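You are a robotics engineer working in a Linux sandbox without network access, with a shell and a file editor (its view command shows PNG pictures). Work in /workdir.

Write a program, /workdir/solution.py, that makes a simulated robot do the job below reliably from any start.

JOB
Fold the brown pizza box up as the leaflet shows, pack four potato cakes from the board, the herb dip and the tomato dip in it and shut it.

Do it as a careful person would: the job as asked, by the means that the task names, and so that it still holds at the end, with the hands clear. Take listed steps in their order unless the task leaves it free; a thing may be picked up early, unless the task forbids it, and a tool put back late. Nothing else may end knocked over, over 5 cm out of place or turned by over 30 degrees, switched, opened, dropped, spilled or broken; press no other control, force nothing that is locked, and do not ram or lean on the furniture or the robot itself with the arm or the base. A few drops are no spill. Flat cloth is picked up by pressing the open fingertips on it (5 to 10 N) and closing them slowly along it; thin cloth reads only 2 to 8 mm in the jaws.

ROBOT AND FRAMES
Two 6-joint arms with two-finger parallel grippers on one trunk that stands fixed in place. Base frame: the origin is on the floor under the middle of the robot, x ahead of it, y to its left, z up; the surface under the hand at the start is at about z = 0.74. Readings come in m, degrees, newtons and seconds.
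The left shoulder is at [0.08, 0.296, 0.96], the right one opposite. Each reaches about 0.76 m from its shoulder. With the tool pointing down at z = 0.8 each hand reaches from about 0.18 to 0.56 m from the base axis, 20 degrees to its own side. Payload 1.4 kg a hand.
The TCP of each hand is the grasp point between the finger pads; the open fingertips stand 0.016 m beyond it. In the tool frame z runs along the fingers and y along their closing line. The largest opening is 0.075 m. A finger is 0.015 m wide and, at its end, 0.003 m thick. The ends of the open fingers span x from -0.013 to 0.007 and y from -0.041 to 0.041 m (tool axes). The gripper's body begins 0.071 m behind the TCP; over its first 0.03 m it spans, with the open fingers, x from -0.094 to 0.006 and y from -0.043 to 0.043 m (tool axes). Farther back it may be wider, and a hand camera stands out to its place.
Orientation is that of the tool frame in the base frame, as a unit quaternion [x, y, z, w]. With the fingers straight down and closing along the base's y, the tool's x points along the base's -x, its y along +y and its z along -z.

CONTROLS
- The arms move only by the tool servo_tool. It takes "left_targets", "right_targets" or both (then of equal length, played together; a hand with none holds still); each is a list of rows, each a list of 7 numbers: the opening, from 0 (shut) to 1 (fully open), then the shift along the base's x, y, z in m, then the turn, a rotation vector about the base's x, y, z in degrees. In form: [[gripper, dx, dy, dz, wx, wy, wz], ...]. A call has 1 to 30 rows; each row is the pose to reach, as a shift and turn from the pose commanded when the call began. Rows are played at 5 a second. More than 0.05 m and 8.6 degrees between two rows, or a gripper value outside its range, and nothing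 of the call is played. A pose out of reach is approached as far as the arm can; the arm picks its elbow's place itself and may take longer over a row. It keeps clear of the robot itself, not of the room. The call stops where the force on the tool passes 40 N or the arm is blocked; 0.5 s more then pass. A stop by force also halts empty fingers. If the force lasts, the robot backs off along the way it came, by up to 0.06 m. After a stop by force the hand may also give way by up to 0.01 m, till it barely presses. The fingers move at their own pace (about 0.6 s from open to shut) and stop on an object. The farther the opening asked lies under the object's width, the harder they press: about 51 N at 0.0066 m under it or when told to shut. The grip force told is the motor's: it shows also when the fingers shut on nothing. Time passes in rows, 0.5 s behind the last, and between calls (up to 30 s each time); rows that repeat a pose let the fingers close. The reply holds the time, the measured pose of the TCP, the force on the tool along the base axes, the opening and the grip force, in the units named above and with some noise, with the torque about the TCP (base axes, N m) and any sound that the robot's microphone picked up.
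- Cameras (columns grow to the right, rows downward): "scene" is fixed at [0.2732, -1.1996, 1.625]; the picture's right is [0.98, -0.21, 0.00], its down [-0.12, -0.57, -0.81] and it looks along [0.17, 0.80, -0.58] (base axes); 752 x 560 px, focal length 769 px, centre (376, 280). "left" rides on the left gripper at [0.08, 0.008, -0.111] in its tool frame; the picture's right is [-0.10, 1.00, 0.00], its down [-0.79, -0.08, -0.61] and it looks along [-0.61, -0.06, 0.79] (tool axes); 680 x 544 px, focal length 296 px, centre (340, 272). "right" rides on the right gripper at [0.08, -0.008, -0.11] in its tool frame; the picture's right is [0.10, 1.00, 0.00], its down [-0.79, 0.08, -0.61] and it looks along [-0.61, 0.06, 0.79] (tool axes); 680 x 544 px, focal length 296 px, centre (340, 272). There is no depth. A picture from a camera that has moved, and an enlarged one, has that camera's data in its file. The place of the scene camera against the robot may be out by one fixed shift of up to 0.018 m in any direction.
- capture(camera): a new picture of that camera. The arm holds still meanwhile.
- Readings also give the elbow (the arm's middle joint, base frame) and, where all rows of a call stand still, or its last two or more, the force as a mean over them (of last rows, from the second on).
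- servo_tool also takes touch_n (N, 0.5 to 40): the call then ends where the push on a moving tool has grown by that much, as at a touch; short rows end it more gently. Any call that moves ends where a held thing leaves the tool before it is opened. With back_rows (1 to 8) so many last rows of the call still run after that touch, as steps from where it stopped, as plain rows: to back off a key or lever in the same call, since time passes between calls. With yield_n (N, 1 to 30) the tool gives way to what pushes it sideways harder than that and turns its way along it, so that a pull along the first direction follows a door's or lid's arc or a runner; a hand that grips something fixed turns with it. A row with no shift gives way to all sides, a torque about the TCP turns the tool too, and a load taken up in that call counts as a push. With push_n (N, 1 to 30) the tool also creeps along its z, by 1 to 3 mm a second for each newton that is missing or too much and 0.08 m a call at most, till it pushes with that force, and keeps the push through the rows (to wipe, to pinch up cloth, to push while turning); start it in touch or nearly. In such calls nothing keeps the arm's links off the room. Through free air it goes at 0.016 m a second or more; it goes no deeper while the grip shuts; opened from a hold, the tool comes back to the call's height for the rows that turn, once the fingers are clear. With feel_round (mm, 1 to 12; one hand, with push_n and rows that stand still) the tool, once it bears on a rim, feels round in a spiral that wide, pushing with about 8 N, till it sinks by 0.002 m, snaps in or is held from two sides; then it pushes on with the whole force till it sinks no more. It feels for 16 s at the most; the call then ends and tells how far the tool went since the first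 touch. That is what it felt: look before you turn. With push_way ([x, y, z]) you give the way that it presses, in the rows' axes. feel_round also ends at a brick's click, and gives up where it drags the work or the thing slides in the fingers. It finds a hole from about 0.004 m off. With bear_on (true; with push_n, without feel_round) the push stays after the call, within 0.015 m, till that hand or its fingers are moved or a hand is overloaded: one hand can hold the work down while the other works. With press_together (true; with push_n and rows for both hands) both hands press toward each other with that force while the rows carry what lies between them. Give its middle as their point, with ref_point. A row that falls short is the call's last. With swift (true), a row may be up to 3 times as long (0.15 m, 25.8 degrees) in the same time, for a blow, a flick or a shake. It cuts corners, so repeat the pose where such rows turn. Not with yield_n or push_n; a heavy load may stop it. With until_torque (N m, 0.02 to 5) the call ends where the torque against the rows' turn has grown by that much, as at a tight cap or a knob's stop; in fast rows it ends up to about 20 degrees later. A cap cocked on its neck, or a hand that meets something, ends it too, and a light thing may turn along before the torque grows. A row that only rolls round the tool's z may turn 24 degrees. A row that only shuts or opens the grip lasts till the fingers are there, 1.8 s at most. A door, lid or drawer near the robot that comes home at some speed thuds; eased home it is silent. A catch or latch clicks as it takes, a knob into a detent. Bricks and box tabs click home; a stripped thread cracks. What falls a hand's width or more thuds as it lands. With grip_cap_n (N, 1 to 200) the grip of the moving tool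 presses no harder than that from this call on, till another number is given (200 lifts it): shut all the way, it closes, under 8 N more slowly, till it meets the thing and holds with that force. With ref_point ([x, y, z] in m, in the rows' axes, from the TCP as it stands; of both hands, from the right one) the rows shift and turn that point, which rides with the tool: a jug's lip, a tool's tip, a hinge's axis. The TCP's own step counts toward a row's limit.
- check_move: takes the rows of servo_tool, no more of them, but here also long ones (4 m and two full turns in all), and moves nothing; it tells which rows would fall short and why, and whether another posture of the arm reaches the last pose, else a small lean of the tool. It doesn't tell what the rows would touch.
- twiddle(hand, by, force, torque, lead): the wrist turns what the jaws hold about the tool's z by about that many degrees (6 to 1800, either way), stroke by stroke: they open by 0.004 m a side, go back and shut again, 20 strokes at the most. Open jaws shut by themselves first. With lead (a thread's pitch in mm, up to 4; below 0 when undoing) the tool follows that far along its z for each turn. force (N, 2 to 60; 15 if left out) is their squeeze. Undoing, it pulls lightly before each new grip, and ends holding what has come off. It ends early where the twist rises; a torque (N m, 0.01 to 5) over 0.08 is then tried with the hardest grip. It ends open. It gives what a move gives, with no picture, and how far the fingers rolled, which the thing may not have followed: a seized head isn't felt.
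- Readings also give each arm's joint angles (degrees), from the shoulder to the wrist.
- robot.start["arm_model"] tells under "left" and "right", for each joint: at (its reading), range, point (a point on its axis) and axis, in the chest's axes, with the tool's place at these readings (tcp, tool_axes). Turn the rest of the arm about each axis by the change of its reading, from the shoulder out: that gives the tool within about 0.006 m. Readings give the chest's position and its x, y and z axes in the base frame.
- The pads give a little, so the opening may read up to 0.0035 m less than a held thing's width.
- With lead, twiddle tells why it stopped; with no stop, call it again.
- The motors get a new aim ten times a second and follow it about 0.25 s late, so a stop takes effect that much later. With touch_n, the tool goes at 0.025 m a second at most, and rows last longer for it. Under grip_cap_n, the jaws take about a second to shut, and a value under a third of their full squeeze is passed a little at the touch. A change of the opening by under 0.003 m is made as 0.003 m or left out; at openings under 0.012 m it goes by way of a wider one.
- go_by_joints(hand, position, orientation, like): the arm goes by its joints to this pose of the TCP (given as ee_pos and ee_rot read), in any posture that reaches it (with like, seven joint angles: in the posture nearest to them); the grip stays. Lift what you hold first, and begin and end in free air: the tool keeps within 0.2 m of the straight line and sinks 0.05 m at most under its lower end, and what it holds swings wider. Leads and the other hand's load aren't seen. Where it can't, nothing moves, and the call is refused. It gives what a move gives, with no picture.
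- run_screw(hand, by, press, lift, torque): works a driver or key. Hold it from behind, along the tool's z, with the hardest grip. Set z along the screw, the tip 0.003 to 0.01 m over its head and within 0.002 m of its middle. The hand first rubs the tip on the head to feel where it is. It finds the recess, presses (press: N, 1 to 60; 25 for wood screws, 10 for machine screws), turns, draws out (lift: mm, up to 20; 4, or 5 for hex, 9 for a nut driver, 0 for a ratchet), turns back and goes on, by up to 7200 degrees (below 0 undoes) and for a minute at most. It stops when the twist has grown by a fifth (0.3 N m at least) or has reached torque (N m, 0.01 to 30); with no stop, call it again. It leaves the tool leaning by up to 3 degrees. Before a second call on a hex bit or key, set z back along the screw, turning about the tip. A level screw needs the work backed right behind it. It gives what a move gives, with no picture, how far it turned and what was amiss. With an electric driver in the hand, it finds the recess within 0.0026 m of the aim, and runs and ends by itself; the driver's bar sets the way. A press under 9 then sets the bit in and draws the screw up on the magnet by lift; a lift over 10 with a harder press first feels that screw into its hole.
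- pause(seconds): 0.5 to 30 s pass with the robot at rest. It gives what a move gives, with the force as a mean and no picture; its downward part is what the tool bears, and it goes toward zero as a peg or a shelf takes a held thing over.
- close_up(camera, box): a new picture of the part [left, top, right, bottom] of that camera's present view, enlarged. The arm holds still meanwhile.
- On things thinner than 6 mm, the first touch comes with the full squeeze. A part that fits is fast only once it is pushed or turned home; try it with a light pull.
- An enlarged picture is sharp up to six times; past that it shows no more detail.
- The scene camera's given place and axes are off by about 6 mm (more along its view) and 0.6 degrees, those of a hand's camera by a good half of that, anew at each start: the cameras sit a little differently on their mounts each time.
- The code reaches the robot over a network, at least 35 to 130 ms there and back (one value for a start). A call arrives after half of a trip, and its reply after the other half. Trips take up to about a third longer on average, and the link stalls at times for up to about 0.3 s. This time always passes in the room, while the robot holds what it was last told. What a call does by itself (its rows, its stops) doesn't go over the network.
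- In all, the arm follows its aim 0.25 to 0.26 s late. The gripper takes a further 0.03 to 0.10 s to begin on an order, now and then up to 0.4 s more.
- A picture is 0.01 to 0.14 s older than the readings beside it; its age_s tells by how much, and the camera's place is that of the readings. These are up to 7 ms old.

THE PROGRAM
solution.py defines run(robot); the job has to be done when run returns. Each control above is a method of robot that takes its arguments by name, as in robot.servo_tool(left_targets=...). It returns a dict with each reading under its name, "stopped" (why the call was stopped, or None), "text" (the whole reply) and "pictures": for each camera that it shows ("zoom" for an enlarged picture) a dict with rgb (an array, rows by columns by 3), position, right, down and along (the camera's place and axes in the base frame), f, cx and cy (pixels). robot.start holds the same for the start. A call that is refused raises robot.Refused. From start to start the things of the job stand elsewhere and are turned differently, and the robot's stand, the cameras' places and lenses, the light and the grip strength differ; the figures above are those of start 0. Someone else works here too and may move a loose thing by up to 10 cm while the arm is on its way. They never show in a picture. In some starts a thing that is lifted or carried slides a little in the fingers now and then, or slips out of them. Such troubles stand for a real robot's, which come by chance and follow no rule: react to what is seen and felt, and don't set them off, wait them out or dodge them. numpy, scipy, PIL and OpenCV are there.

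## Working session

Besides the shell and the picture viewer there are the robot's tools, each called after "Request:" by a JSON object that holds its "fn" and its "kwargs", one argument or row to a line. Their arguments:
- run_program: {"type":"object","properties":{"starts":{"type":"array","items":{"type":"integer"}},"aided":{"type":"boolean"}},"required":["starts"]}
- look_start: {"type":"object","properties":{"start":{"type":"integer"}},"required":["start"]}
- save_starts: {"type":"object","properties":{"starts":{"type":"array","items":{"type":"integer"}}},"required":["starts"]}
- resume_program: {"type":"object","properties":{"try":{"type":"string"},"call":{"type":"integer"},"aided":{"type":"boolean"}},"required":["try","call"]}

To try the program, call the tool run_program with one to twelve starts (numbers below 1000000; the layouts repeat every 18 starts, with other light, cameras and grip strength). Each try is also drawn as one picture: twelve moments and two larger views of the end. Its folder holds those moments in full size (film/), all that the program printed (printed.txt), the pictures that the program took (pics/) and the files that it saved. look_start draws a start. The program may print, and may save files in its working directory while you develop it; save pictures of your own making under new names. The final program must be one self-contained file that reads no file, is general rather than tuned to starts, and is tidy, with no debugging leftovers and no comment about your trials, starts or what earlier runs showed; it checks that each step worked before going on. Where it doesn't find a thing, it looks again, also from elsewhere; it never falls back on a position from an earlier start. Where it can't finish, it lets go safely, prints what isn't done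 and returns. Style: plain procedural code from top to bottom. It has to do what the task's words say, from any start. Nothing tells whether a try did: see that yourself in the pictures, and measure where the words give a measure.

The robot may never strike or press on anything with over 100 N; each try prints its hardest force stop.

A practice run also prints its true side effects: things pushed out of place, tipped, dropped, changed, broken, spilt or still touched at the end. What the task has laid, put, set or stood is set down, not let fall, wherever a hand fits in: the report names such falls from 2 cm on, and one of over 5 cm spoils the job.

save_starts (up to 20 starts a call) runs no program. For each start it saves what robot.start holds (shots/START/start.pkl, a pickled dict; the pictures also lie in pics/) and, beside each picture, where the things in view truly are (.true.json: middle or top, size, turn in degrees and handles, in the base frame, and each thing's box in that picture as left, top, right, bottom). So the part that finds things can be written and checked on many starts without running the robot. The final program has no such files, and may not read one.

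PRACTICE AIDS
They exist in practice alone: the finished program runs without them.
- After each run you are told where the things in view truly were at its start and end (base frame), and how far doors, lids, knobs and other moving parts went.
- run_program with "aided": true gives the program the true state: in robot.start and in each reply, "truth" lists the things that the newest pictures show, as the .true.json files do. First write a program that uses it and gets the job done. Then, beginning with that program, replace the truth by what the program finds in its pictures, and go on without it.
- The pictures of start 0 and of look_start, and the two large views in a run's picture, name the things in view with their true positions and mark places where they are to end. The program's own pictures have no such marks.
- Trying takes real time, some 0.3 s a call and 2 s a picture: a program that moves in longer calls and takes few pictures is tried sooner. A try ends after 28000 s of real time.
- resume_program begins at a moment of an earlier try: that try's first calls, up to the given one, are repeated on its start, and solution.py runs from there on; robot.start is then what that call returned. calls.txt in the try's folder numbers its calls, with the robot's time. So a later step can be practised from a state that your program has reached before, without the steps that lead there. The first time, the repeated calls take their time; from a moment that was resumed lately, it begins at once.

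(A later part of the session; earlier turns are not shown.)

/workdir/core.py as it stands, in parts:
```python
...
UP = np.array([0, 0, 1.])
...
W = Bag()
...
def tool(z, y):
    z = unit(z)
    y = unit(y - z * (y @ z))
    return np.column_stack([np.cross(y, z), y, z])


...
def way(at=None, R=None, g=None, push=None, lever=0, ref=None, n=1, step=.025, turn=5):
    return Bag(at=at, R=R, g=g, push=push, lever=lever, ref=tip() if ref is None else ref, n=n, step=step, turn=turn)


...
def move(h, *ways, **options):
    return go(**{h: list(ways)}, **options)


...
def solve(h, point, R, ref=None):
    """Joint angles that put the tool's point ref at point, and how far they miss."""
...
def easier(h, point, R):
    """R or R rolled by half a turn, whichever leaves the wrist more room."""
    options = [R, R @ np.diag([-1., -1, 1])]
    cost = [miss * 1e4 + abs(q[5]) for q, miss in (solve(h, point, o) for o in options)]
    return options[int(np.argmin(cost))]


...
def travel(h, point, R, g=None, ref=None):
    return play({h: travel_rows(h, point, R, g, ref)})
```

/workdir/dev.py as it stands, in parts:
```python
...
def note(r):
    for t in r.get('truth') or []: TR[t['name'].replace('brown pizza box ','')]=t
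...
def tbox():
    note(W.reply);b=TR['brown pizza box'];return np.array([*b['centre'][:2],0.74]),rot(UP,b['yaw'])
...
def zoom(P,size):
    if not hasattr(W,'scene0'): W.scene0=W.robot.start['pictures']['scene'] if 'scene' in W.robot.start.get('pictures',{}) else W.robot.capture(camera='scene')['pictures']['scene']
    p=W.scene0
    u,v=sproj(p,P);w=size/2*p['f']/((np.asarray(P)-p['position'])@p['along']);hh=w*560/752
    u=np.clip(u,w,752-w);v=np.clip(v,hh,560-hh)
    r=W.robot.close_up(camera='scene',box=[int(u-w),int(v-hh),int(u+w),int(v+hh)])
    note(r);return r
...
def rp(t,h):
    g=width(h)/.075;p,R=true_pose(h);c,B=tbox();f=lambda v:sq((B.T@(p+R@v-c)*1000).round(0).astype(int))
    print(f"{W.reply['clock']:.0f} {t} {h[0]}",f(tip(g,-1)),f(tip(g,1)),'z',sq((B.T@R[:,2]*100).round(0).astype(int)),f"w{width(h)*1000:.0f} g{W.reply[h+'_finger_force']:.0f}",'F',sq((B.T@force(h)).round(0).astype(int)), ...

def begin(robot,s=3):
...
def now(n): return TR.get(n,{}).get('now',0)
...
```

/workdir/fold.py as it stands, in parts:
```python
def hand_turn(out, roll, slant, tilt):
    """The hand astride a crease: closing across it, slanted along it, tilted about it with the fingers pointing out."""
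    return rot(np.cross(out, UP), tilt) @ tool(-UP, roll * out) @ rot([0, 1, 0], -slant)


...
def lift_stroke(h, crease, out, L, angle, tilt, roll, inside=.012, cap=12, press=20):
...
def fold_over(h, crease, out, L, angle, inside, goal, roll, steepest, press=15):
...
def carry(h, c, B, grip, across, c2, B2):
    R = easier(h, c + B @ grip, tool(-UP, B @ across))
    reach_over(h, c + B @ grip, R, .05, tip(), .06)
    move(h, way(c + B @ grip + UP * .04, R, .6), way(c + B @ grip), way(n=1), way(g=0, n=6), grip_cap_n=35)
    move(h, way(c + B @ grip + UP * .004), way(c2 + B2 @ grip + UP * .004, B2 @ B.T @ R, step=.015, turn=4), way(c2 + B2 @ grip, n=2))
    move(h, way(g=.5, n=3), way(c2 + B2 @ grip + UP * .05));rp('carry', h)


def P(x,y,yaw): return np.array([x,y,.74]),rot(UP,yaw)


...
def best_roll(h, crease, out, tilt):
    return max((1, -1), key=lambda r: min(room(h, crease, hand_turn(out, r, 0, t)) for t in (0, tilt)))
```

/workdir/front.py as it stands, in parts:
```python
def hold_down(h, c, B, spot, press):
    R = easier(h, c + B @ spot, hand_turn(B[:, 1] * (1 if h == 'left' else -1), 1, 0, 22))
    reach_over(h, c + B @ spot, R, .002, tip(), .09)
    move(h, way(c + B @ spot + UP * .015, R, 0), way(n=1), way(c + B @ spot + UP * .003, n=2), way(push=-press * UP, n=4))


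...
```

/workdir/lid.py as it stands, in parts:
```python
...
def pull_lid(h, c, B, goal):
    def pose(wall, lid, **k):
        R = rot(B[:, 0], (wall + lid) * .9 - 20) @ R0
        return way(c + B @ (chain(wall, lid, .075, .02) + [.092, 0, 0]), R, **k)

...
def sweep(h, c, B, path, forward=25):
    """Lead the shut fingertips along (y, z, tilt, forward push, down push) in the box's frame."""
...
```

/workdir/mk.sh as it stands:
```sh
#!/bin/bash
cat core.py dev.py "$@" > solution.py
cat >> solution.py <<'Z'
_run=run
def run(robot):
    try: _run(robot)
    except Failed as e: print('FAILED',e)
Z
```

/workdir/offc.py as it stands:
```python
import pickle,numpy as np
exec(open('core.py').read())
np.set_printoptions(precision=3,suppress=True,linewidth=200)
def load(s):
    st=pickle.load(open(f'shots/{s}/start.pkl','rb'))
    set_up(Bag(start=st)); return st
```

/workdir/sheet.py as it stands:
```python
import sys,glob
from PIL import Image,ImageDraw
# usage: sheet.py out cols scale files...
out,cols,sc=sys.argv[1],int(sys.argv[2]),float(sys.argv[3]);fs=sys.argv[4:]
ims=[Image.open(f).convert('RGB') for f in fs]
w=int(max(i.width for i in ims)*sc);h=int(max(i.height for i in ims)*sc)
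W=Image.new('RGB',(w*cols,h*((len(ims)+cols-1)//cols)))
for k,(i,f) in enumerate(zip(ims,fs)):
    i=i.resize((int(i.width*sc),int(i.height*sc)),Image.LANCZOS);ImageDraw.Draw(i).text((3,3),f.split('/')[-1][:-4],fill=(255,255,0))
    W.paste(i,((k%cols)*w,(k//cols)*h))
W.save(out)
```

Request:
{"fn": "resume_program", "kwargs": {
  "try": "056_start3",
  "call": 559,
  "aided": true
}}

```text
start 3: the program ran to its end; ended at 872 s after 22 calls; force stops 0; side effects: cake box is still touched; picture: runs/057_start3/film.png
truly, at the start (base frame, m): brown pizza box middle [0.457, -0.194, 0.741], turned 170.0 degrees; potato cake middle [0.482, 0.121, 0.758], turned -156.0 degrees; brown pizza box inside top [0.457, -0.195, 0.743], turned 170.0 degrees; potato cake middle [0.421, 0.182, 0.758], turned 134.0 degrees; potato cake middle [0.485, 0.241, 0.758], turned -86.0 degrees; potato cake middle [0.546, 0.181, 0.758], turned -16.0 degrees; herb dip middle [0.55, 0.305, 0.761], turned -46.0 degrees; tomato dip middle [0.609, 0.243, 0.761], turned -46.0 degrees; brown pizza box right front ear middle [0.359, -0.047, 0.741], turned to -0.0 degrees (shut 90.0, open 0.0); brown pizza box right side middle [0.337, -0.173, 0.741], turned to 0.0 degrees (shut 90.0, open 0.0); brown pizza box front wall middle [0.479, -0.068, 0.741], turned to -0.0 degrees (shut 90.0, open 0.0); brown pizza box wall top middle [0.484, -0.04, 0.741], turned to -0.0 degrees (shut 90.0, open 0.0); board middle [0.516, 0.213, 0.744], turned -46.0 degrees; brown pizza box inner wall middle [0.489, -0.012, 0.741], turned to 0.0 degrees (shut 90.0, open 0.0); brown pizza box right back ear middle [0.315, -0.298, 0.741], turned to 0.0 degrees (shut 90.0, open 0.0); brown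 pizza box back wall middle [0.436, -0.319, 0.741], turned to -0.0 degrees (shut 90.0, open 0.0)
truly, at the end (base frame, m): brown pizza box middle [0.392, -0.083, 0.741], turned 180.0 degrees; potato cake middle [0.482, 0.121, 0.758], turned -156.0 degrees; brown pizza box inside top [0.392, -0.084, 0.743], turned 180.0 degrees; potato cake middle [0.421, 0.182, 0.758], turned 134.0 degrees; potato cake middle [0.485, 0.241, 0.758], turned -86.0 degrees; potato cake middle [0.546, 0.181, 0.758], turned -16.0 degrees; herb dip middle [0.55, 0.305, 0.761], turned -46.0 degrees; tomato dip middle [0.609, 0.243, 0.761], turned -46.0 degrees; brown pizza box inner wall middle [0.392, 0.012, 0.769], turned to 101.3 degrees (shut 90.0, open 0.0); brown pizza box front wall middle [0.392, 0.019, 0.767], turned to 89.6 degrees (shut 90.0, open 0.0); brown pizza box wall top middle [0.392, 0.016, 0.793], turned to 77.7 degrees (shut 90.0, open 0.0); brown pizza box right front ear middle [0.325, 0.016, 0.767], turned to 89.6 degrees (shut 90.0, open 0.0); brown pizza box right side middle [0.295, -0.082, 0.767], turned to 89.3 degrees (shut 90.0, open 0.0); brown pizza box left side middle [0.489, -0.083, 0.767], turned to 88.6 degrees (shut 90.0, open 0.0); brown pizza box right back ear middle [0.322, -0.182, 0.767], turned to 87.4 degrees (shut 90.0, open 0.0); brown pizza box left back ear middle [0.459, -0.183, 0.768], turned to 86.3 degrees (shut 90.0, open 0.0)
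truly, parts that move: brown pizza box right front ear turns from 90 (shut) to 0 (open) degrees: -0 at the start, -0 to 89.6 on the way, 89.6 at the end; brown pizza box right side turns from 90 (shut) to 0 (open) degrees: 0 at the start, 0 to 89.4 on the way, 89.3 at the end; brown pizza box front wall turns from 90 (shut) to 0 (open) degrees: -0 at the start, -0 to 89.6 on the way, 89.6 at the end; brown pizza box wall top turns from 90 (shut) to 0 (open) degrees: -0 at the start, -0 to 77.8 on the way, 77.7 at the end; brown pizza box inner wall turns from 90 (shut) to 0 (open) degrees: 0 at the start, 0 to 101.3 on the way, 101.3 at the end; brown pizza box right back ear turns from 90 (shut) to 0 (open) degrees: 0 at the start, 0 to 87.4 on the way, 87.4 at the end; brown pizza box back wall turns from 90 (shut) to 0 (open) degrees: -0 at the start, -0.2 to -0 on the way, -0 at the end; brown pizza box right lid wing turns from 90 (shut) to 0 (open) degrees: 91.5 at the start, 88.5 to 91.5 on the way, 89.3 at the end
sync left [ 3.7 -0.2 -1.1] [-0.012 -1.417  0.001] 
sync right [ -3.    1.  -11.9] [0.    0.919 0.087] 
862 pinch r 89,225,19 92,225,18 z -1,-36,-93 w2 g33 F -1,3,2 @392,-82,741 180 t0 rlw=88
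867 pulled r 89,144,120 91,144,120 z 0,68,-74 w2 g32 F 2,7,-2 @392,-82,741 180 t0 l=4 rlw=89
871 let r 64,206,166 101,206,165 z -3,11,-99 w37 g0 F 1,-1,-2 @392,-83,741 180 t0 rlw=89
FAILED the right hand cannot reach [ 0.392 -0.473  0.94 ]
```

```bash
cd /workdir && python3 sheet.py v/s.png 2 .8 $(ls runs/057_start3/pics/*zoom.png | tail -1) $(ls runs/057_start3/film/* | tail -1)
```

```text
(no output)
```

View /workdir/v/s.png

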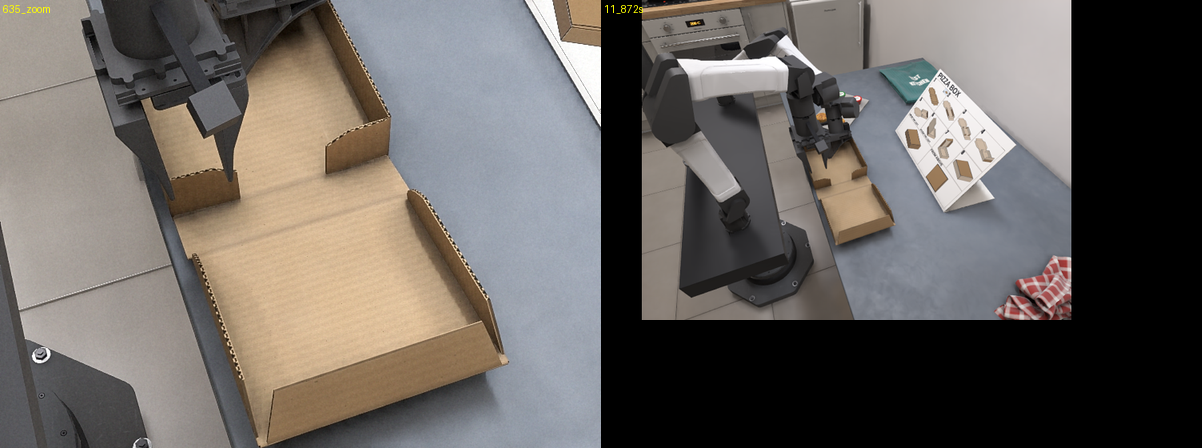

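```bash
cd /workdir && cat > e15.py <<'E'
def steps(h,c,B,path,tag):
    for w in sweep(h,c,B,path):
        move(h,w,way(n=1));rp(tag,h)
def run(robot):
    begin(robot);h='right'
    c,B=tbox();move(h,way(W.arm[h].p+UP*.02))
    hold_down('left',c,B,np.array([0,0,0]),14);zoom(c+B@[0,.15,0],.5)
    pull_lid(h,*tbox(),55)
    c,B=tbox()
    w=sweep(h,c,B,[(.38,.18,20),(.39,.05,45),(.37,.025,55),(.31,.04,55)])
    move(h,way(W.arm[h].p*[1,1,0]+UP*.96));travel(h,w[0].at,w[0].R,0);move(h,*w);rp('under',h);zoom(c+B@[0,.15,0],.5)
    steps(h,c,B,[(.27,.09,55,1),(.17,.09,55,4),(.12,.09,55,7),(.095,.09,55,9)],'sw')
    zoom(c+B@[0,.05,.05],.5)
    steps(h,c,B,[(.24,.1,55,0)],'back')
    zoom(c+B@[0,.05,.05],.5)
    move('left',way(push=0*UP,n=3),way(W.arm['left'].p+UP*.09))
    c,B=tbox();R=easier('left',c,hand_turn(B[:,1],1,0,25))
    move('left',way(c+B@[0,-.13,.09],R),way(c+B@[0,-.115,.04]),way(c+B@[0,-.105,.04]))
    print('MARK',W.reply['clock'])
    steps(h,c,B,[(.15,.09,55,4),(.10,.09,55,8),(.07,.09,50,10,3),(.05,.08,45,9,7),(.02,.07,35,6,8),(-.02,.065,25,4,7),(-.05,.058,20,2,8)],'shut')
    zoom(c+B@[0,0,.05],.35)
    steps(h,c,B,[(-.05,.058,20,2,16)],'press')
    zoom(c+B@[0,0,.05],.35)
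    steps(h,c,B,[(-.05,.058,20,0,0),(-.05,.1,20,0,0)],'off')
    zoom(c+B@[0,0,.05],.35)
HIDE+=['ear','side','wall top','inner','front wall']
E
./mk.sh fold.py front.py lid.py e15.py; cat > t1.py <<'E'
exec(open('offc.py').read());exec(open('fold.py').read());exec(open('lid.py').read())
load(3);h='right'
c,B=P(.392,-.082,180)
for w in sweep(h,c,B,[(.38,.18,20),(.39,.05,45),(.37,.025,55),(.31,.04,55),(.27,.09,55,1),(.17,.09,55,4),(.095,.09,55,9),(.05,.08,45,9,7),(-.05,.058,20)]):
    q,m=solve(h,w.at,w.R);print(w.at,w.R[:,2].round(2),q.round(0),round(m,4))
E
python3 t1.py
```

```text
[ 0.392 -0.462  0.92 ] [ 0.4   0.34 -0.85] [-37.  21.  91.  60.  59. -39.] 0.0
[ 0.392 -0.472  0.79 ] [ 0.3   0.71 -0.64] [-43.  56.  74.  73.  44. -64.] 0.0
[ 0.392 -0.452  0.765] [ 0.24  0.82 -0.52] [-43.  69.  63.  84.  40. -73.] 0.0
[ 0.392 -0.392  0.78 ] [ 0.24  0.82 -0.52] [-36.  56.  84.  69.  37. -64.] 0.0
[ 0.392 -0.352  0.83 ] [ 0.24  0.82 -0.52] [-32.  44.  93.  66.  34. -57.] 0.0
[ 0.392 -0.252  0.83 ] [ 0.24  0.82 -0.52] [-17.  31. 114.  35.  31. -31.] 0.0
[ 0.392 -0.177  0.83 ] [ 0.24  0.82 -0.52] [ -5.  25. 125.  10.  33.  -8.] 0.0
[ 0.392 -0.132  0.82 ] [ 0.3   0.71 -0.64] [  7.  21. 131.  -3.  48.   9.] 0.0
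[ 0.392 -0.032  0.798] [ 0.4   0.34 -0.85] [ 34.  25. 119.   4.  87.  31.] 0.0
```

Request:
{"fn": "resume_program", "kwargs": {
  "try": "056_start3",
  "call": 559,
  "aided": true
}}

```text
start 3: the program ran to its end; ended at 862 s after 16 calls; force stops 0; side effects: cake box is still touched; cake box right dust is still touched; picture: runs/058_start3/film.png
truly, at the start (base frame, m): brown pizza box middle [0.457, -0.194, 0.741], turned 170.0 degrees; potato cake middle [0.482, 0.121, 0.758], turned -156.0 degrees; brown pizza box inside top [0.457, -0.195, 0.743], turned 170.0 degrees; potato cake middle [0.421, 0.182, 0.758], turned 134.0 degrees; potato cake middle [0.485, 0.241, 0.758], turned -86.0 degrees; potato cake middle [0.546, 0.181, 0.758], turned -16.0 degrees; herb dip middle [0.55, 0.305, 0.761], turned -46.0 degrees; tomato dip middle [0.609, 0.243, 0.761], turned -46.0 degrees; brown pizza box right front ear middle [0.359, -0.047, 0.741], turned to -0.0 degrees (shut 90.0, open 0.0); brown pizza box right side middle [0.337, -0.173, 0.741], turned to 0.0 degrees (shut 90.0, open 0.0); brown pizza box front wall middle [0.479, -0.068, 0.741], turned to -0.0 degrees (shut 90.0, open 0.0); brown pizza box wall top middle [0.484, -0.04, 0.741], turned to -0.0 degrees (shut 90.0, open 0.0); board middle [0.516, 0.213, 0.744], turned -46.0 degrees; brown pizza box inner wall middle [0.489, -0.012, 0.741], turned to 0.0 degrees (shut 90.0, open 0.0); brown pizza box right back ear middle [0.315, -0.298, 0.741], turned to 0.0 degrees (shut 90.0, open 0.0); brown pizza box back wall middle [0.436, -0.319, 0.741], turned to -0.0 degrees (shut 90.0, open 0.0)
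truly, at the end (base frame, m): brown pizza box middle [0.392, -0.082, 0.741], turned -180.0 degrees; potato cake middle [0.482, 0.121, 0.758], turned -156.0 degrees; brown pizza box inside top [0.392, -0.084, 0.743], turned -180.0 degrees; potato cake middle [0.421, 0.182, 0.758], turned 134.0 degrees; potato cake middle [0.485, 0.241, 0.758], turned -86.0 degrees; potato cake middle [0.546, 0.181, 0.758], turned -16.0 degrees; herb dip middle [0.55, 0.305, 0.761], turned -46.0 degrees; tomato dip middle [0.609, 0.243, 0.761], turned -46.0 degrees; brown pizza box right lid wing middle [0.3, -0.335, 0.762], turned to 88.2 degrees (shut 90.0, open 0.0); brown pizza box right side middle [0.296, -0.082, 0.767], turned to 89.3 degrees (shut 90.0, open 0.0); brown pizza box inner wall middle [0.392, 0.013, 0.769], turned to 101.3 degrees (shut 90.0, open 0.0); brown pizza box front wall middle [0.392, 0.02, 0.767], turned to 89.6 degrees (shut 90.0, open 0.0); brown pizza box lid middle [0.392, -0.331, 0.741], turned to -0.0 degrees (shut 90.0, open 0.0); brown pizza box wall top middle [0.392, 0.016, 0.793], turned to 77.8 degrees (shut 90.0, open 0.0); brown pizza box left side middle [0.489, -0.082, 0.767], turned to 88.6 degrees (shut 90.0, open 0.0); brown pizza box right front ear middle [0.325, 0.016, 0.767], turned to 89.6 degrees (shut 90.0, open 0.0)
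truly, parts that move: brown pizza box right front ear turns from 90 (shut) to 0 (open) degrees: -0 at the start, -0 to 89.6 on the way, 89.6 at the end; brown pizza box right side turns from 90 (shut) to 0 (open) degrees: 0 at the start, 0 to 89.3 on the way, 89.3 at the end; brown pizza box front wall turns from 90 (shut) to 0 (open) degrees: -0 at the start, -0 to 89.6 on the way, 89.6 at the end; brown pizza box wall top turns from 90 (shut) to 0 (open) degrees: -0 at the start, -0 to 77.8 on the way, 77.8 at the end; brown pizza box inner wall turns from 90 (shut) to 0 (open) degrees: 0 at the start, 0 to 101.3 on the way, 101.3 at the end; brown pizza box right back ear turns from 90 (shut) to 0 (open) degrees: 0 at the start, 0 to 86.3 on the way, 86.3 at the end; brown pizza box back wall turns from 90 (shut) to 0 (open) degrees: -0 at the start, -0 to -0 on the way, -0 at the end; brown pizza box lid flap turns from 90 (shut) to 0 (open) degrees: 99.5 at the start, 99.5 to 99.5 on the way, 99.5 at the end
sync left [ 3.7 -0.2 -1.1] [-0.012 -1.417  0.001] 
sync right [ -3.    1.  -11.9] [0.    0.919 0.087] 
862 pinch r 89,225,19 91,225,19 z -1,-36,-93 w2 g33 F 0,2,2 @392,-82,741 180 t0 rlw=88
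FAILED a move is out of reach: right hand would fall short: row 17, 18, 19, 20, 21, 22 (row 17: the arm would meet the other arm; short by 0.01 m and 4.0 degrees; no clear posture reaches the last pose from here; it does with the tool turned by [0.0, -10.0, 12.0] degrees about the base axes)
```

```bash
cd /workdir && sed -i 's/(wall + lid) \* .9 - 20/(wall + lid) * .65 - 15/' lid.py && sed -i 's/pull_lid(h,\*tbox(),55)/pull_lid(h,*tbox(),40)/; s/(.37,.025,55),(.31,.04,55)/(.37,.02,55),(.32,.025,55)/' e15.py && ./mk.sh fold.py front.py lid.py e15.py
```

```text
(no output)
```

Request:
{"fn": "resume_program", "kwargs": {
  "try": "056_start3",
  "call": 559,
  "aided": true
}}

```text
start 3: the program ran to its end; ended at 911 s after 65 calls; force stops 0; side effects: cake box front is still touched; cake box lid is still touched; picture: runs/059_start3/film.png
truly, at the start (base frame, m): brown pizza box middle [0.457, -0.194, 0.741], turned 170.0 degrees; potato cake middle [0.482, 0.121, 0.758], turned -156.0 degrees; brown pizza box inside top [0.457, -0.195, 0.743], turned 170.0 degrees; potato cake middle [0.421, 0.182, 0.758], turned 134.0 degrees; potato cake middle [0.485, 0.241, 0.758], turned -86.0 degrees; potato cake middle [0.546, 0.181, 0.758], turned -16.0 degrees; herb dip middle [0.55, 0.305, 0.761], turned -46.0 degrees; tomato dip middle [0.609, 0.243, 0.761], turned -46.0 degrees; brown pizza box right front ear middle [0.359, -0.047, 0.741], turned to -0.0 degrees (shut 90.0, open 0.0); brown pizza box right side middle [0.337, -0.173, 0.741], turned to 0.0 degrees (shut 90.0, open 0.0); brown pizza box front wall middle [0.479, -0.068, 0.741], turned to -0.0 degrees (shut 90.0, open 0.0); brown pizza box wall top middle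 [0.484, -0.04, 0.741], turned to -0.0 degrees (shut 90.0, open 0.0); board middle [0.516, 0.213, 0.744], turned -46.0 degrees; brown pizza box inner wall middle [0.489, -0.012, 0.741], turned to 0.0 degrees (shut 90.0, open 0.0); brown pizza box right back ear middle [0.315, -0.298, 0.741], turned to 0.0 degrees (shut 90.0, open 0.0); brown pizza box back wall middle [0.436, -0.319, 0.741], turned to -0.0 degrees (shut 90.0, open 0.0)
truly, at the end (base frame, m): brown pizza box middle [0.387, -0.079, 0.741], turned 176.0 degrees; potato cake middle [0.482, 0.121, 0.758], turned -156.0 degrees; brown pizza box inside top [0.387, -0.08, 0.743], turned 176.0 degrees; potato cake middle [0.421, 0.182, 0.758], turned 134.0 degrees; potato cake middle [0.485, 0.241, 0.758], turned -86.0 degrees; potato cake middle [0.546, 0.181, 0.758], turned -16.0 degrees; herb dip middle [0.55, 0.305, 0.761], turned -46.0 degrees; tomato dip middle [0.609, 0.243, 0.761], turned -46.0 degrees; brown pizza box wall top middle [0.395, 0.019, 0.793], turned to 76.7 degrees (shut 90.0, open 0.0); brown pizza box front wall middle [0.395, 0.023, 0.767], turned to 89.6 degrees (shut 90.0, open 0.0); brown pizza box inner wall middle [0.394, 0.016, 0.769], turned to 102.2 degrees (shut 90.0, open 0.0); brown pizza box lid flap middle [0.393, 0.004, 0.826], turned to 99.2 degrees (shut 90.0, open 0.0); brown pizza box lid middle [0.386, -0.091, 0.82], turned to 77.5 degrees (shut 90.0, open 0.0); brown pizza box right front ear middle [0.327, 0.024, 0.767], turned to 89.6 degrees (shut 90.0, open 0.0); brown pizza box right lid wing middle [0.295, -0.075, 0.801], turned to 89.1 degrees (shut 90.0, open 0.0); brown pizza box left lid wing middle [0.477, -0.089, 0.802], turned to 95.4 degrees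 (shut 90.0, open 0.0)
truly, parts that move: brown pizza box right front ear turns from 90 (shut) to 0 (open) degrees: -0 at the start, -0 to 89.6 on the way, 89.6 at the end; brown pizza box right side turns from 90 (shut) to 0 (open) degrees: 0 at the start, 0 to 89.4 on the way, 89.4 at the end; brown pizza box front wall turns from 90 (shut) to 0 (open) degrees: -0 at the start, -0 to 89.9 on the way, 89.6 at the end; brown pizza box wall top turns from 90 (shut) to 0 (open) degrees: -0 at the start, -0 to 77.8 on the way, 76.7 at the end; brown pizza box inner wall turns from 90 (shut) to 0 (open) degrees: 0 at the start, 0 to 102.2 on the way, 102.2 at the end; brown pizza box right back ear turns from 90 (shut) to 0 (open) degrees: 0 at the start, 0 to 90.2 on the way, 90.1 at the end; brown pizza box back wall turns from 90 (shut) to 0 (open) degrees: -0 at the start, -0 to 90.5 on the way, 90.5 at the end; brown pizza box lid flap turns from 90 (shut) to 0 (open) degrees: 99.5 at the start, 99.1 to 99.5 on the way, 99.2 at the end
sync left [ 3.7 -0.2 -1.1] [-0.012 -1.417  0.001] 
sync right [ -3.    1.  -11.9] [0.    0.919 0.087] 
862 pinch r 88,227,18 90,227,18 z -1,-27,-96 w2 g33 F 0,1,3 @392,-82,741 180 t0 rlw=88
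865 pulled r 88,172,107 91,172,107 z -1,39,-92 w2 g32 F 1,6,-7 @392,-82,741 180 t0 l=-9 rlw=89
869 let r 67,214,157 104,214,156 z -2,0,-100 w37 g0 F 1,-1,-3 @392,-82,741 180 t0 
879 under r 4,329,25 4,329,25 z -25,-81,-53 w0 g4 F -1,7,-2 @392,-82,741 180 t0 l=-2 lf=99
881 sw r 2,268,90 2,268,90 z -24,-82,-52 w0 g3 F -2,4,-1 @392,-81,741 180 t0 l=4 lf=99 rlw=89
884 sw r 5,159,100 5,159,100 z -23,-85,-47 w0 g3 F -3,5,-2 @392,-81,741 180 t0 bw=56 l=10 rlw=89
886 sw r 10,105,100 10,105,100 z -20,-86,-46 w0 g4 F -2,5,-1 @392,-81,741 180 t0 bw=84 l=8 rlw=89
887 sw r 4,85,105 4,85,105 z -22,-86,-45 w0 g4 F -4,8,1 @392,-81,741 180 t0 bw=90 l=17 rlw=89
891 back r -2,241,101 -2,241,101 z -25,-82,-51 w0 g4 F 4,-4,1 @392,-81,741 180 t0 l=4 lf=99 rlw=89
MARK 895.8
898 shut r 9,138,99 9,138,99 z -22,-86,-47 w0 g4 F -3,4,-3 @394,-81,741 180 t0 bw=67 llw=95 l=6 rlw=89
900 shut r 10,85,105 10,85,105 z -20,-87,-45 w0 g4 F -4,5,-1 @393,-80,741 180 t0 bw=90 l=17 rlw=89
901 shut r 13,54,96 13,54,96 z -17,-83,-53 w0 g4 F -4,4,0 @389,-78,741 178 t0 bw=90 l=48 rlw=89
903 shut r 14,40,77 14,40,77 z -17,-76,-63 w0 g4 F -2,2,0 @386,-78,741 176 t0 bw=90 l=70 lf=99 rlw=89
904 shut r 17,18,56 17,18,56 z -21,-61,-76 w0 g3 F 1,1,0 @385,-78,741 175 t0 bw=90 l=90 lf=99 rlw=89
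906 shut r 14,-20,52 14,-20,52 z -29,-46,-84 w0 g4 F 4,3,2 @385,-78,741 175 t0 llw=95 l=92 lf=99 rlw=89
907 shut r 13,-25,50 13,-25,50 z -32,-30,-90 w0 g4 F 5,10,15 @385,-78,741 175 t0 llw=95 l=92 lf=99 rlw=89
908 press r 15,-24,49 15,-24,49 z -31,-29,-91 w0 g4 F 2,7,23 @386,-78,741 175 t0 l=92 lf=100 rlw=89
910 off r 1,-41,54 1,-41,54 z -36,-33,-87 w0 g4 F 3,3,2 @387,-78,741 176 t0 l=91 lf=99 rlw=89
911 off r -8,-49,102 -8,-49,102 z -40,-36,-84 w0 g3 F 0,1,-3 @387,-79,741 176 t0 l=78 lf=99 rlw=89
```

```bash
cd /workdir && python3 sheet.py v/s.png 3 .7 $(ls runs/059_start3/pics/*zoom.png | tail -6); tail -12 runs/059_start3/calls.txt
```

```text
613 905.7 s servo_tool
614 905.7 s check_move
615 907.1 s servo_tool
616 907.1 s close_up
617 907.2 s check_move
618 908.4 s servo_tool
619 908.4 s close_up
620 908.5 s check_move
621 909.7 s servo_tool
622 909.8 s check_move
623 911.3 s servo_tool
624 911.4 s close_up
```

View /workdir/v/s.png

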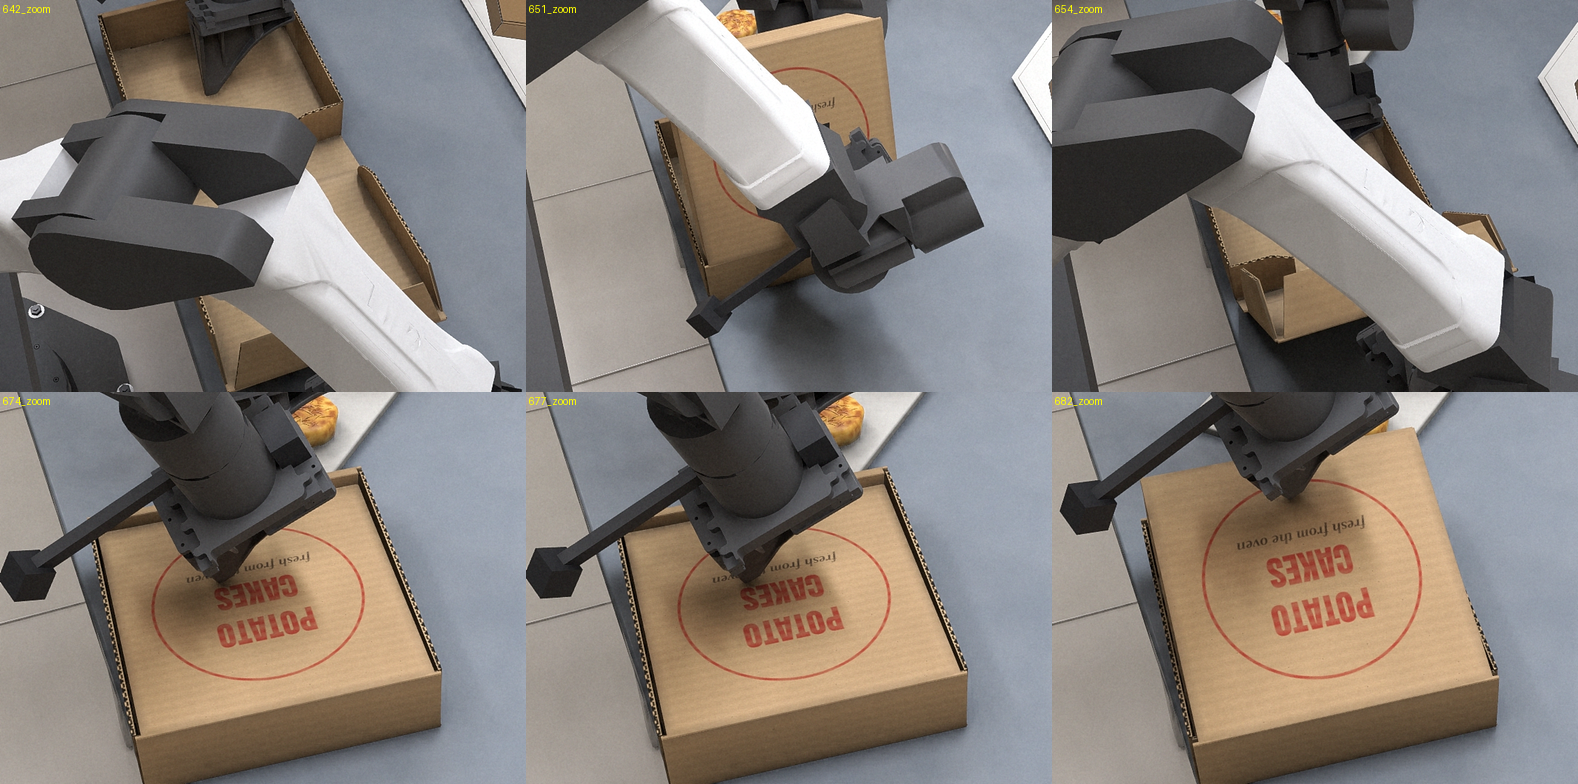

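```bash
cd /workdir
cat > e16.py <<'E'
def steps(h,c,B,path,tag,n=1):
    for w in sweep(h,c,B,path):
        move(h,w,way(n=n));rp(tag,h)
def run(robot):
    begin(robot);h='right';c,B=tbox()
    move('left',way(W.arm['left'].p+np.array([0,.03,0])),way(np.array([.3,.3,.95])))
    zoom(c+B@[0,0,.05],.35)
    steps(h,c,B,[(.0,.13,30),(.06,.16,40),(.12,.17,45),(.18,.17,45)],'off')
    zoom(c+B@[0,0,.1],.45)
    steps(h,c,B,[(.10,.13,45),(.06,.10,35),(.05,.075,20),(.05,.065,10,0,2),(.05,.058,10,0,4),(.05,.056,10,0,6),(.05,.056,10,0,8),(.05,.056,10,0,12)],'on',3)
    for k in range(2): W.reply=robot.pause(seconds=30)
    steps(h,c,B,[(.05,.058,10,0,4),(.05,.065,10,0,2),(.05,.075,20),(.06,.10,35),(.12,.17,45),(.18,.17,45)],'off',3)
    zoom(c+B@[0,0,.1],.45)
HIDE+=['ear','side','wall top','inner','front wall']
E
./mk.sh fold.py front.py lid.py e16.py
```

```text
(no output)
```

Request:
{"fn": "resume_program", "kwargs": {
  "try": "059_start3",
  "call": 623,
  "aided": true
}}

```text
start 3: the program ran to its end; ended at 1011 s after 47 calls; force stops 0; side effects: none; picture: runs/060_start3/film.png
truly, at the start (base frame, m): brown pizza box middle [0.457, -0.194, 0.741], turned 170.0 degrees; potato cake middle [0.482, 0.121, 0.758], turned -156.0 degrees; brown pizza box inside top [0.457, -0.195, 0.743], turned 170.0 degrees; potato cake middle [0.421, 0.182, 0.758], turned 134.0 degrees; potato cake middle [0.485, 0.241, 0.758], turned -86.0 degrees; potato cake middle [0.546, 0.181, 0.758], turned -16.0 degrees; herb dip middle [0.55, 0.305, 0.761], turned -46.0 degrees; tomato dip middle [0.609, 0.243, 0.761], turned -46.0 degrees; brown pizza box right front ear middle [0.359, -0.047, 0.741], turned to -0.0 degrees (shut 90.0, open 0.0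); brown pizza box right side middle [0.337, -0.173, 0.741], turned to 0.0 degrees (shut 90.0, open 0.0); brown pizza box front wall middle [0.479, -0.068, 0.741], turned to -0.0 degrees (shut 90.0, open 0.0); brown pizza box wall top middle [0.484, -0.04, 0.741], turned to -0.0 degrees (shut 90.0, open 0.0); board middle [0.516, 0.213, 0.744], turned -46.0 degrees; brown pizza box inner wall middle [0.489, -0.012, 0.741], turned to 0.0 degrees (shut 90.0, open 0.0); brown pizza box right back ear middle [0.315, -0.298, 0.741], turned to 0.0 degrees (shut 90.0, open 0.0); brown pizza box back wall middle [0.436, -0.319, 0.741], turned to -0.0 degrees (shut 90.0, open 0.0)
truly, at the end (base frame, m): brown pizza box middle [0.384, -0.083, 0.741], turned 176.0 degrees; potato cake middle [0.482, 0.121, 0.758], turned -156.0 degrees; brown pizza box inside top [0.384, -0.085, 0.743], turned 176.0 degrees; potato cake middle [0.421, 0.182, 0.758], turned 134.0 degrees; potato cake middle [0.485, 0.241, 0.758], turned -86.0 degrees; potato cake middle [0.546, 0.181, 0.758], turned -16.0 degrees; herb dip middle [0.55, 0.305, 0.761], turned -46.0 degrees; tomato dip middle [0.609, 0.243, 0.761], turned -46.0 degrees; brown pizza box back wall middle [0.376, -0.187, 0.767], turned to 83.5 degrees (shut 90.0, open 0.0); brown pizza box lid middle [0.382, -0.108, 0.843], turned to 64.9 degrees (shut 90.0, open 0.0); brown pizza box right back ear middle [0.309, -0.176, 0.767], turned to 89.2 degrees (shut 90.0, open 0.0); brown pizza box left back ear middle [0.445, -0.186, 0.767], turned to 89.2 degrees (shut 90.0, open 0.0); brown pizza box right lid wing middle [0.291, -0.087, 0.827], turned to 89.1 degrees (shut 90.0, open 0.0); brown pizza box left lid wing middle [0.473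, -0.101, 0.827], turned to 95.0 degrees (shut 90.0, open 0.0); brown pizza box lid flap middle [0.39, -0.018, 0.874], turned to 99.3 degrees (shut 90.0, open 0.0); brown pizza box right side middle [0.288, -0.075, 0.767], turned to 89.6 degrees (shut 90.0, open 0.0)
truly, parts that move: brown pizza box right front ear turns from 90 (shut) to 0 (open) degrees: -0 at the start, -0 to 89.6 on the way, 89.6 at the end; brown pizza box right side turns from 90 (shut) to 0 (open) degrees: 0 at the start, 0 to 89.6 on the way, 89.6 at the end; brown pizza box front wall turns from 90 (shut) to 0 (open) degrees: -0 at the start, -0 to 89.9 on the way, 89.6 at the end; brown pizza box wall top turns from 90 (shut) to 0 (open) degrees: -0 at the start, -0 to 77.8 on the way, 76.7 at the end; brown pizza box inner wall turns from 90 (shut) to 0 (open) degrees: 0 at the start, 0 to 102.2 on the way, 102.2 at the end; brown pizza box right back ear turns from 90 (shut) to 0 (open) degrees: 0 at the start, 0 to 90.2 on the way, 89.2 at the end; brown pizza box back wall turns from 90 (shut) to 0 (open) degrees: -0 at the start, -0 to 90.5 on the way, 83.5 at the end; brown pizza box lid flap turns from 90 (shut) to 0 (open) degrees: 99.5 at the start, 99.1 to 99.5 on the way, 99.3 at the end
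sync left [ -4.8   3.4 -17.9] [0.702 1.302 0.076] 
sync right [ -0.4  -1.2 -11.4] [-0.491  0.478 -0.036] 
918 off r -2,0,132 -2,0,132 z -37,-50,-78 w0 g4 F -4,-3,0 @387,-79,741 176 t0 bw=83 llw=95 l=62 lf=99 rlw=89
920 off r -2,61,161 -2,61,161 z -33,-64,-69 w0 g4 F -1,-2,-2 @387,-79,741 176 t0 bw=82 llw=95 l=60 lf=99 rlw=89
922 off r -2,120,169 -2,120,169 z -30,-71,-64 w0 g3 F 5,-2,-2 @387,-79,741 176 t0 bw=82 llw=95 l=60 lf=99 rlw=89
924 off r -1,180,168 -1,180,168 z -30,-70,-64 w0 g4 F 3,-3,0 @387,-79,741 176 t0 bw=82 llw=95 l=60 lf=99 rlw=89
927 on r 2,98,129 2,98,129 z -30,-71,-64 w0 g4 F 0,1,3 @387,-79,741 176 t0 bw=82 llw=95 l=60 lf=99 rlw=89
929 on r 2,58,99 2,58,99 z -34,-58,-74 w0 g4 F -1,1,2 @387,-79,741 176 t0 bw=82 llw=95 l=60 lf=99 rlw=89
931 on r -1,46,76 -1,46,76 z -40,-36,-84 w0 g4 F 4,2,0 @388,-79,741 176 t0 bw=86 llw=95 l=75 lf=99 rlw=89
933 on r 0,45,65 0,45,65 z -42,-19,-89 w0 g4 F 3,2,3 @388,-81,741 176 t0 bw=87 llw=95 l=84 rlw=89
934 on r -1,43,53 -1,43,53 z -40,-18,-90 w0 g4 F 0,1,4 @383,-86,741 175 t0 bw=88 llw=95 l=94 rlw=89
935 on r 0,43,52 0,43,52 z -40,-18,-90 w0 g4 F 1,1,9 @383,-86,741 175 t0 bw=88 llw=95 l=94 rlw=89
937 on r 0,43,52 0,43,52 z -40,-18,-90 w0 g4 F 1,1,12 @383,-86,741 175 t0 bw=88 llw=95 l=94 rlw=89
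938 on r 1,44,52 1,44,52 z -40,-17,-90 w0 g4 F 1,0,13 @383,-86,741 175 t0 bw=88 llw=95 l=94 rlw=89
1001 off r 0,43,53 0,43,53 z -41,-17,-90 w0 g4 F 0,2,4 @384,-86,741 175 t0 bw=88 llw=95 l=94 rlw=89
1002 off r -2,43,63 -2,43,63 z -41,-17,-90 w0 g4 F -1,-1,-3 @383,-86,741 175 t0 bw=87 llw=95 l=86 rlw=89
1004 off r -3,47,75 -3,47,75 z -40,-34,-85 w0 g4 F -3,-3,0 @384,-83,741 176 t0 bw=86 llw=95 l=76 rlw=89
1006 off r -4,57,101 -4,57,101 z -36,-57,-74 w0 g4 F -4,-1,0 @384,-83,741 176 t0 bw=84 llw=95 l=65 lf=99 rlw=89
1008 off r -3,115,172 -3,115,172 z -31,-71,-64 w0 g4 F 0,-1,-3 @384,-83,741 176 t0 bw=84 llw=95 l=65 lf=99 rlw=89
1010 off r -2,175,167 -2,175,167 z -30,-71,-64 w0 g4 F 4,-3,-2 @384,-83,741 176 t0 bw=84 llw=95 l=65 lf=99 rlw=89
```

```bash
cd /workdir
cat > e17.py <<'E'
def steps(h,c,B,path,tag,n=1,each=True):
    ws=sweep(h,c,B,path)
    if each:
        for w in ws: move(h,w,way(n=n));rp(tag,h)
    else: move(h,*ws,way(n=n));rp(tag,h)
def unbend(h,sg,name,target):
    c,B=tbox();R=tool(-UP,B[:,0]);p=lambda x,z:c+B@[sg*x,.24,z]
    move(h,way(W.arm[h].p*[1,1,0]+UP*.86));travel(h,p(.07,.08),R,0);move(h,way(p(.07,.03)))
    x=.098
    for k in range(12):
        move(h,way(p(x,.03),push=sg*B[:,0]*3),way(n=1));note(W.reply);a=now(name);move(h,way(p(.075,.03),push=0*UP));note(W.reply)
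        print(f'{x:.3f} {a:.0f}>{now(name):.1f}',end=' ')
        if now(name)<target+.7: break
        x+=min(.006,.001*(now(name)-target))
    print();move(h,way(p(.07,.1)))
def run(robot):
    begin(robot);h='right'
    c,B=tbox();move(h,way(W.arm[h].p+UP*.02))
    hold_down('left',c,B,np.array([0,0,0]),14);zoom(c+B@[0,.15,0],.5)
    unbend(h,1,'right lid wing',81)
    pull_lid(h,*tbox(),40)
    c,B=tbox()
    w=sweep(h,c,B,[(.38,.18,20),(.39,.05,45),(.37,.02,55),(.32,.025,55)])
    move(h,way(W.arm[h].p*[1,1,0]+UP*.96));travel(h,w[0].at,w[0].R,0);move(h,*w)
    steps(h,c,B,[(.27,.09,55,1),(.17,.09,55,2),(.12,.09,55,3),(.10,.09,55,3),(.2,.1,55,0)],'sw',each=False)
    move('left',way(push=0*UP,n=3),way(W.arm['left'].p+UP*.09))
    c,B=tbox();R=easier('left',c,hand_turn(B[:,1],1,0,25))
    move('left',way(c+B@[0,-.13,.09],R),way(c+B@[0,-.115,.04]),way(c+B@[0,-.105,.04]))
    print('MARK',W.reply['clock'])
    steps(h,c,B,[(.1,.1,55,2),(.06,.10,50,2,1),(.045,.09,45,2,2),(.035,.08,40,2,3),(.02,.07,35,2,4),(.0,.06,25,1,6)],'shut')
    zoom(c+B@[0,0,.05],.35)
    steps(h,c,B,[(.0,.06,25,0,0),(.0,.08,25),(.05,.14,35)],'off')
    zoom(c+B@[0,0,.05],.35)
HIDE+=['ear','wall top','inner','front wall']
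E
./mk.sh fold.py front.py lid.py e17.py
```

```text
(no output)
```

Request:
{"fn": "resume_program", "kwargs": {
  "try": "056_start3",
  "call": 559,
  "aided": true
}}

```text
start 3: the program ran to its end; ended at 912 s after 63 calls; force stops 0; side effects: cake box front is still touched; cake box lid is still touched; picture: runs/061_start3/film.png
truly, at the start (base frame, m): brown pizza box middle [0.457, -0.194, 0.741], turned 170.0 degrees; potato cake middle [0.482, 0.121, 0.758], turned -156.0 degrees; brown pizza box inside top [0.457, -0.195, 0.743], turned 170.0 degrees; potato cake middle [0.421, 0.182, 0.758], turned 134.0 degrees; potato cake middle [0.485, 0.241, 0.758], turned -86.0 degrees; potato cake middle [0.546, 0.181, 0.758], turned -16.0 degrees; herb dip middle [0.55, 0.305, 0.761], turned -46.0 degrees; tomato dip middle [0.609, 0.243, 0.761], turned -46.0 degrees; brown pizza box right front ear middle [0.359, -0.047, 0.741], turned to -0.0 degrees (shut 90.0, open 0.0); brown pizza box right side middle [0.337, -0.173, 0.741], turned to 0.0 degrees (shut 90.0, open 0.0); brown pizza box front wall middle [0.479, -0.068, 0.741], turned to -0.0 degrees (shut 90.0, open 0.0); brown pizza box wall top middle [0.484, -0.04, 0.741], turned to -0.0 degrees (shut 90.0, open 0.0); board middle [0.516, 0.213, 0.744], turned -46.0 degrees; brown pizza box inner wall middle [0.489, -0.012, 0.741], turned to 0.0 degrees (shut 90.0, open 0.0); brown pizza box right back ear middle [0.315, -0.298, 0.741], turned to 0.0 degrees (shut 90.0, open 0.0); brown pizza box back wall middle [0.436, -0.319, 0.741], turned to -0.0 degrees (shut 90.0, open 0.0)
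truly, at the end (base frame, m): brown pizza box middle [0.395, -0.081, 0.741], turned 179.0 degrees; potato cake middle [0.482, 0.121, 0.758], turned -156.0 degrees; brown pizza box inside top [0.394, -0.083, 0.743], turned 179.0 degrees; potato cake middle [0.421, 0.182, 0.758], turned 134.0 degrees; potato cake middle [0.485, 0.241, 0.758], turned -86.0 degrees; potato cake middle [0.546, 0.181, 0.758], turned -16.0 degrees; herb dip middle [0.55, 0.305, 0.761], turned -46.0 degrees; tomato dip middle [0.609, 0.243, 0.761], turned -46.0 degrees; brown pizza box wall top middle [0.396, 0.017, 0.793], turned to 77.4 degrees (shut 90.0, open 0.0); brown pizza box lid middle [0.394, -0.142, 0.867], turned to 56.7 degrees (shut 90.0, open 0.0); brown pizza box front wall middle [0.396, 0.021, 0.767], turned to 89.6 degrees (shut 90.0, open 0.0); brown pizza box inner wall middle [0.396, 0.014, 0.769], turned to 101.6 degrees (shut 90.0, open 0.0); brown pizza box right front ear middle [0.328, 0.018, 0.767], turned to 89.6 degrees (shut 90.0, open 0.0); brown pizza box lid flap middle [0.395, -0.07, 0.929], turned to 99.2 degrees (shut 90.0, open 0.0); brown pizza box right lid wing middle [0.302, -0.123, 0.857], turned to 88.8 degrees (shut 90.0, open 0.0); brown pizza box left lid wing middle [0.484, -0.125, 0.858], turned to 95.6 degrees (shut 90.0, open 0.0)
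truly, parts that move: brown pizza box right front ear turns from 90 (shut) to 0 (open) degrees: -0 at the start, -0 to 89.6 on the way, 89.6 at the end; brown pizza box right side turns from 90 (shut) to 0 (open) degrees: 0 at the start, 0 to 89.4 on the way, 89.4 at the end; brown pizza box front wall turns from 90 (shut) to 0 (open) degrees: -0 at the start, -0 to 89.6 on the way, 89.6 at the end; brown pizza box wall top turns from 90 (shut) to 0 (open) degrees: -0 at the start, -0 to 77.8 on the way, 77.4 at the end; brown pizza box inner wall turns from 90 (shut) to 0 (open) degrees: 0 at the start, 0 to 101.6 on the way, 101.6 at the end; brown pizza box right back ear turns from 90 (shut) to 0 (open) degrees: 0 at the start, 0 to 90.1 on the way, 90.1 at the end; brown pizza box back wall turns from 90 (shut) to 0 (open) degrees: -0 at the start, -0 to 90.5 on the way, 90.5 at the end; brown pizza box lid flap turns from 90 (shut) to 0 (open) degrees: 99.5 at the start, 99.2 to 100.3 on the way, 99.2 at the end
sync left [ 3.7 -0.2 -1.1] [-0.012 -1.417  0.001] 
sync right [ -3.    1.  -11.9] [0.    0.919 0.087] 
0.098 53>72.6 
868 pinch r 90,229,18 92,229,18 z -1,-26,-96 w2 g33 F 0,0,3 @392,-82,741 180 t0 ls=89 rlw=89 rs=89
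871 pulled r 90,173,108 92,173,108 z -1,40,-92 w2 g32 F 3,6,-6 @392,-82,741 180 t0 ls=89 l=-8 rlw=89 rs=89
875 let r 63,215,157 100,216,156 z -3,0,-100 w37 g0 F 1,-1,-1 @392,-82,741 179 t0 ls=89 rs=89
893 sw r 1,199,101 1,199,101 z -26,-82,-51 w0 g4 F 2,-4,0 @392,-82,741 180 t0 ls=89 l=3 lf=99 rlw=89 rs=89
MARK 898.4
901 shut r 4,96,104 4,96,104 z -24,-83,-50 w0 g4 F -1,2,-2 @393,-82,741 180 t0 bw=90 l=6 rlw=89
903 shut r 2,62,99 2,62,99 z -25,-77,-58 w0 g4 F -4,5,-1 @393,-81,744 179 t1 bw=90 l=41 rlw=89
904 shut r 4,47,88 4,47,88 z -27,-72,-64 w0 g4 F -4,2,0 @393,-80,741 179 t0 bw=90 l=59 lf=99
905 shut r 5,38,77 5,38,77 z -30,-65,-70 w0 g4 F -3,2,0 @393,-80,741 179 t0 bw=90 l=71 lf=99
906 shut r 8,24,65 8,24,65 z -32,-58,-75 w0 g4 F 2,2,4 @392,-80,741 179 t0 bw=90 l=83 lf=99 rlw=89
908 shut r 10,9,52 10,9,52 z -34,-41,-85 w0 g4 F 4,5,8 @393,-80,741 179 t0 l=92 lf=100 rlw=89 rs=89
909 off r 7,6,55 7,6,55 z -35,-41,-84 w0 g4 F 3,2,1 @393,-80,741 179 t0 l=90 lf=99 rlw=89
910 off r -3,0,85 -3,0,85 z -40,-43,-81 w0 g4 F 0,1,-3 @395,-80,741 179 t0 l=78 lf=99 rlw=89
912 off r -2,52,143 -2,52,143 z -35,-57,-74 w0 g4 F 1,0,-3 @395,-81,741 179 t0 l=57 lf=99 rlw=89
```

```bash
cd /workdir
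cat > e18.py <<'E'
def look(h):
    c,B=tbox();move(h,way(W.arm[h].p*[1,1,0]+UP*.86));travel(h,c+B@[0,.2,.11],tool(-UP,np.array([0,1.,0])));zoom(c+B@[0,.2,0],.4)
def shift(h,*to):
    move(h,way(W.arm[h].p*[1,1,0]+UP*.86));travel(h,tbox()[0]+UP*.13,tool(-UP,np.array([0,1.,0])))
    carry(h,*tbox(),np.array([.098,0.04,.03]),np.array([1,0,0]),*P(*to))
def flap(h,name,spot,out,L,tilt,steep,target=90):
    def geo():
        c,B=tbox();roll=best_roll(h,c+B@spot,B@out,tilt)
        return c+B@spot+(hand_turn(B@out,roll,0,0)[:,0]*.04 if 'flap' in name else 0),B@out,L,now(name)
    look(h);roll=best_roll(h,*geo()[:2],tilt)
    for k in range(9):
        a=geo()[3];print(name,round(a))
        if a>target: break
        if a<55: lift_stroke(h,*geo(),15 if a>35 and 'flap' in name else tilt,roll)
        else:
            d=min(L+.012,.065-L*np.cos(np.radians(a)))
            fold_over(h,*geo(),d,168 if d>L-.003 else 140,roll,steep)
def steps(h,c,B,path,tag,n=1,each=True):
    ws=sweep(h,c,B,path)
    if each:
        for w in ws: move(h,w,way(n=n));rp(tag,h)
    else: move(h,*ws,way(n=n));rp(tag,h)
def run(robot):
    begin(robot);h='right';move('left',way(np.array([.3,.3,.95])))
    shift(h,.425,-.10,180)
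    flap(h,'right lid wing',np.array([.092,.25,0]),np.array([1,0,0]),.040,42,35)
    shift(h,.39,-.09,180)
    flap(h,'left lid wing',np.array([-.092,.25,0]),np.array([-1,0,0]),.040,48,38)
    flap(h,'lid flap',np.array([0,.347,0]),np.array([0,1,0]),.041,48,38,48)
    shift(h,.40,-.085,180);look(h)
    c,B=tbox()
    hold_down('left',c,B,np.array([0,0,0]),10);zoom(c+B@[0,.15,0],.5)
    pull_lid(h,*tbox(),40)
    c,B=tbox()
    w=sweep(h,c,B,[(.42,.16,20),(.42,.05,35),(.38,.02,50),(.32,.025,55)])
    move(h,way(W.arm[h].p*[1,1,0]+UP*.96));travel(h,w[0].at,w[0].R,0);move(h,*w)
    steps(h,c,B,[(.27,.09,55,1),(.17,.09,55,2),(.12,.09,55,3),(.10,.09,55,3),(.2,.1,55,0)],'sw',each=False)
    move('left',way(push=0*UP,n=3),way(W.arm['left'].p+UP*.09))
    zoom(c+B@[0,.1,.05],.5)
HIDE+=['ear','wall top','inner','front wall','side']
E
./mk.sh fold.py front.py lid.py e18.py
```

```text
(no output)
```

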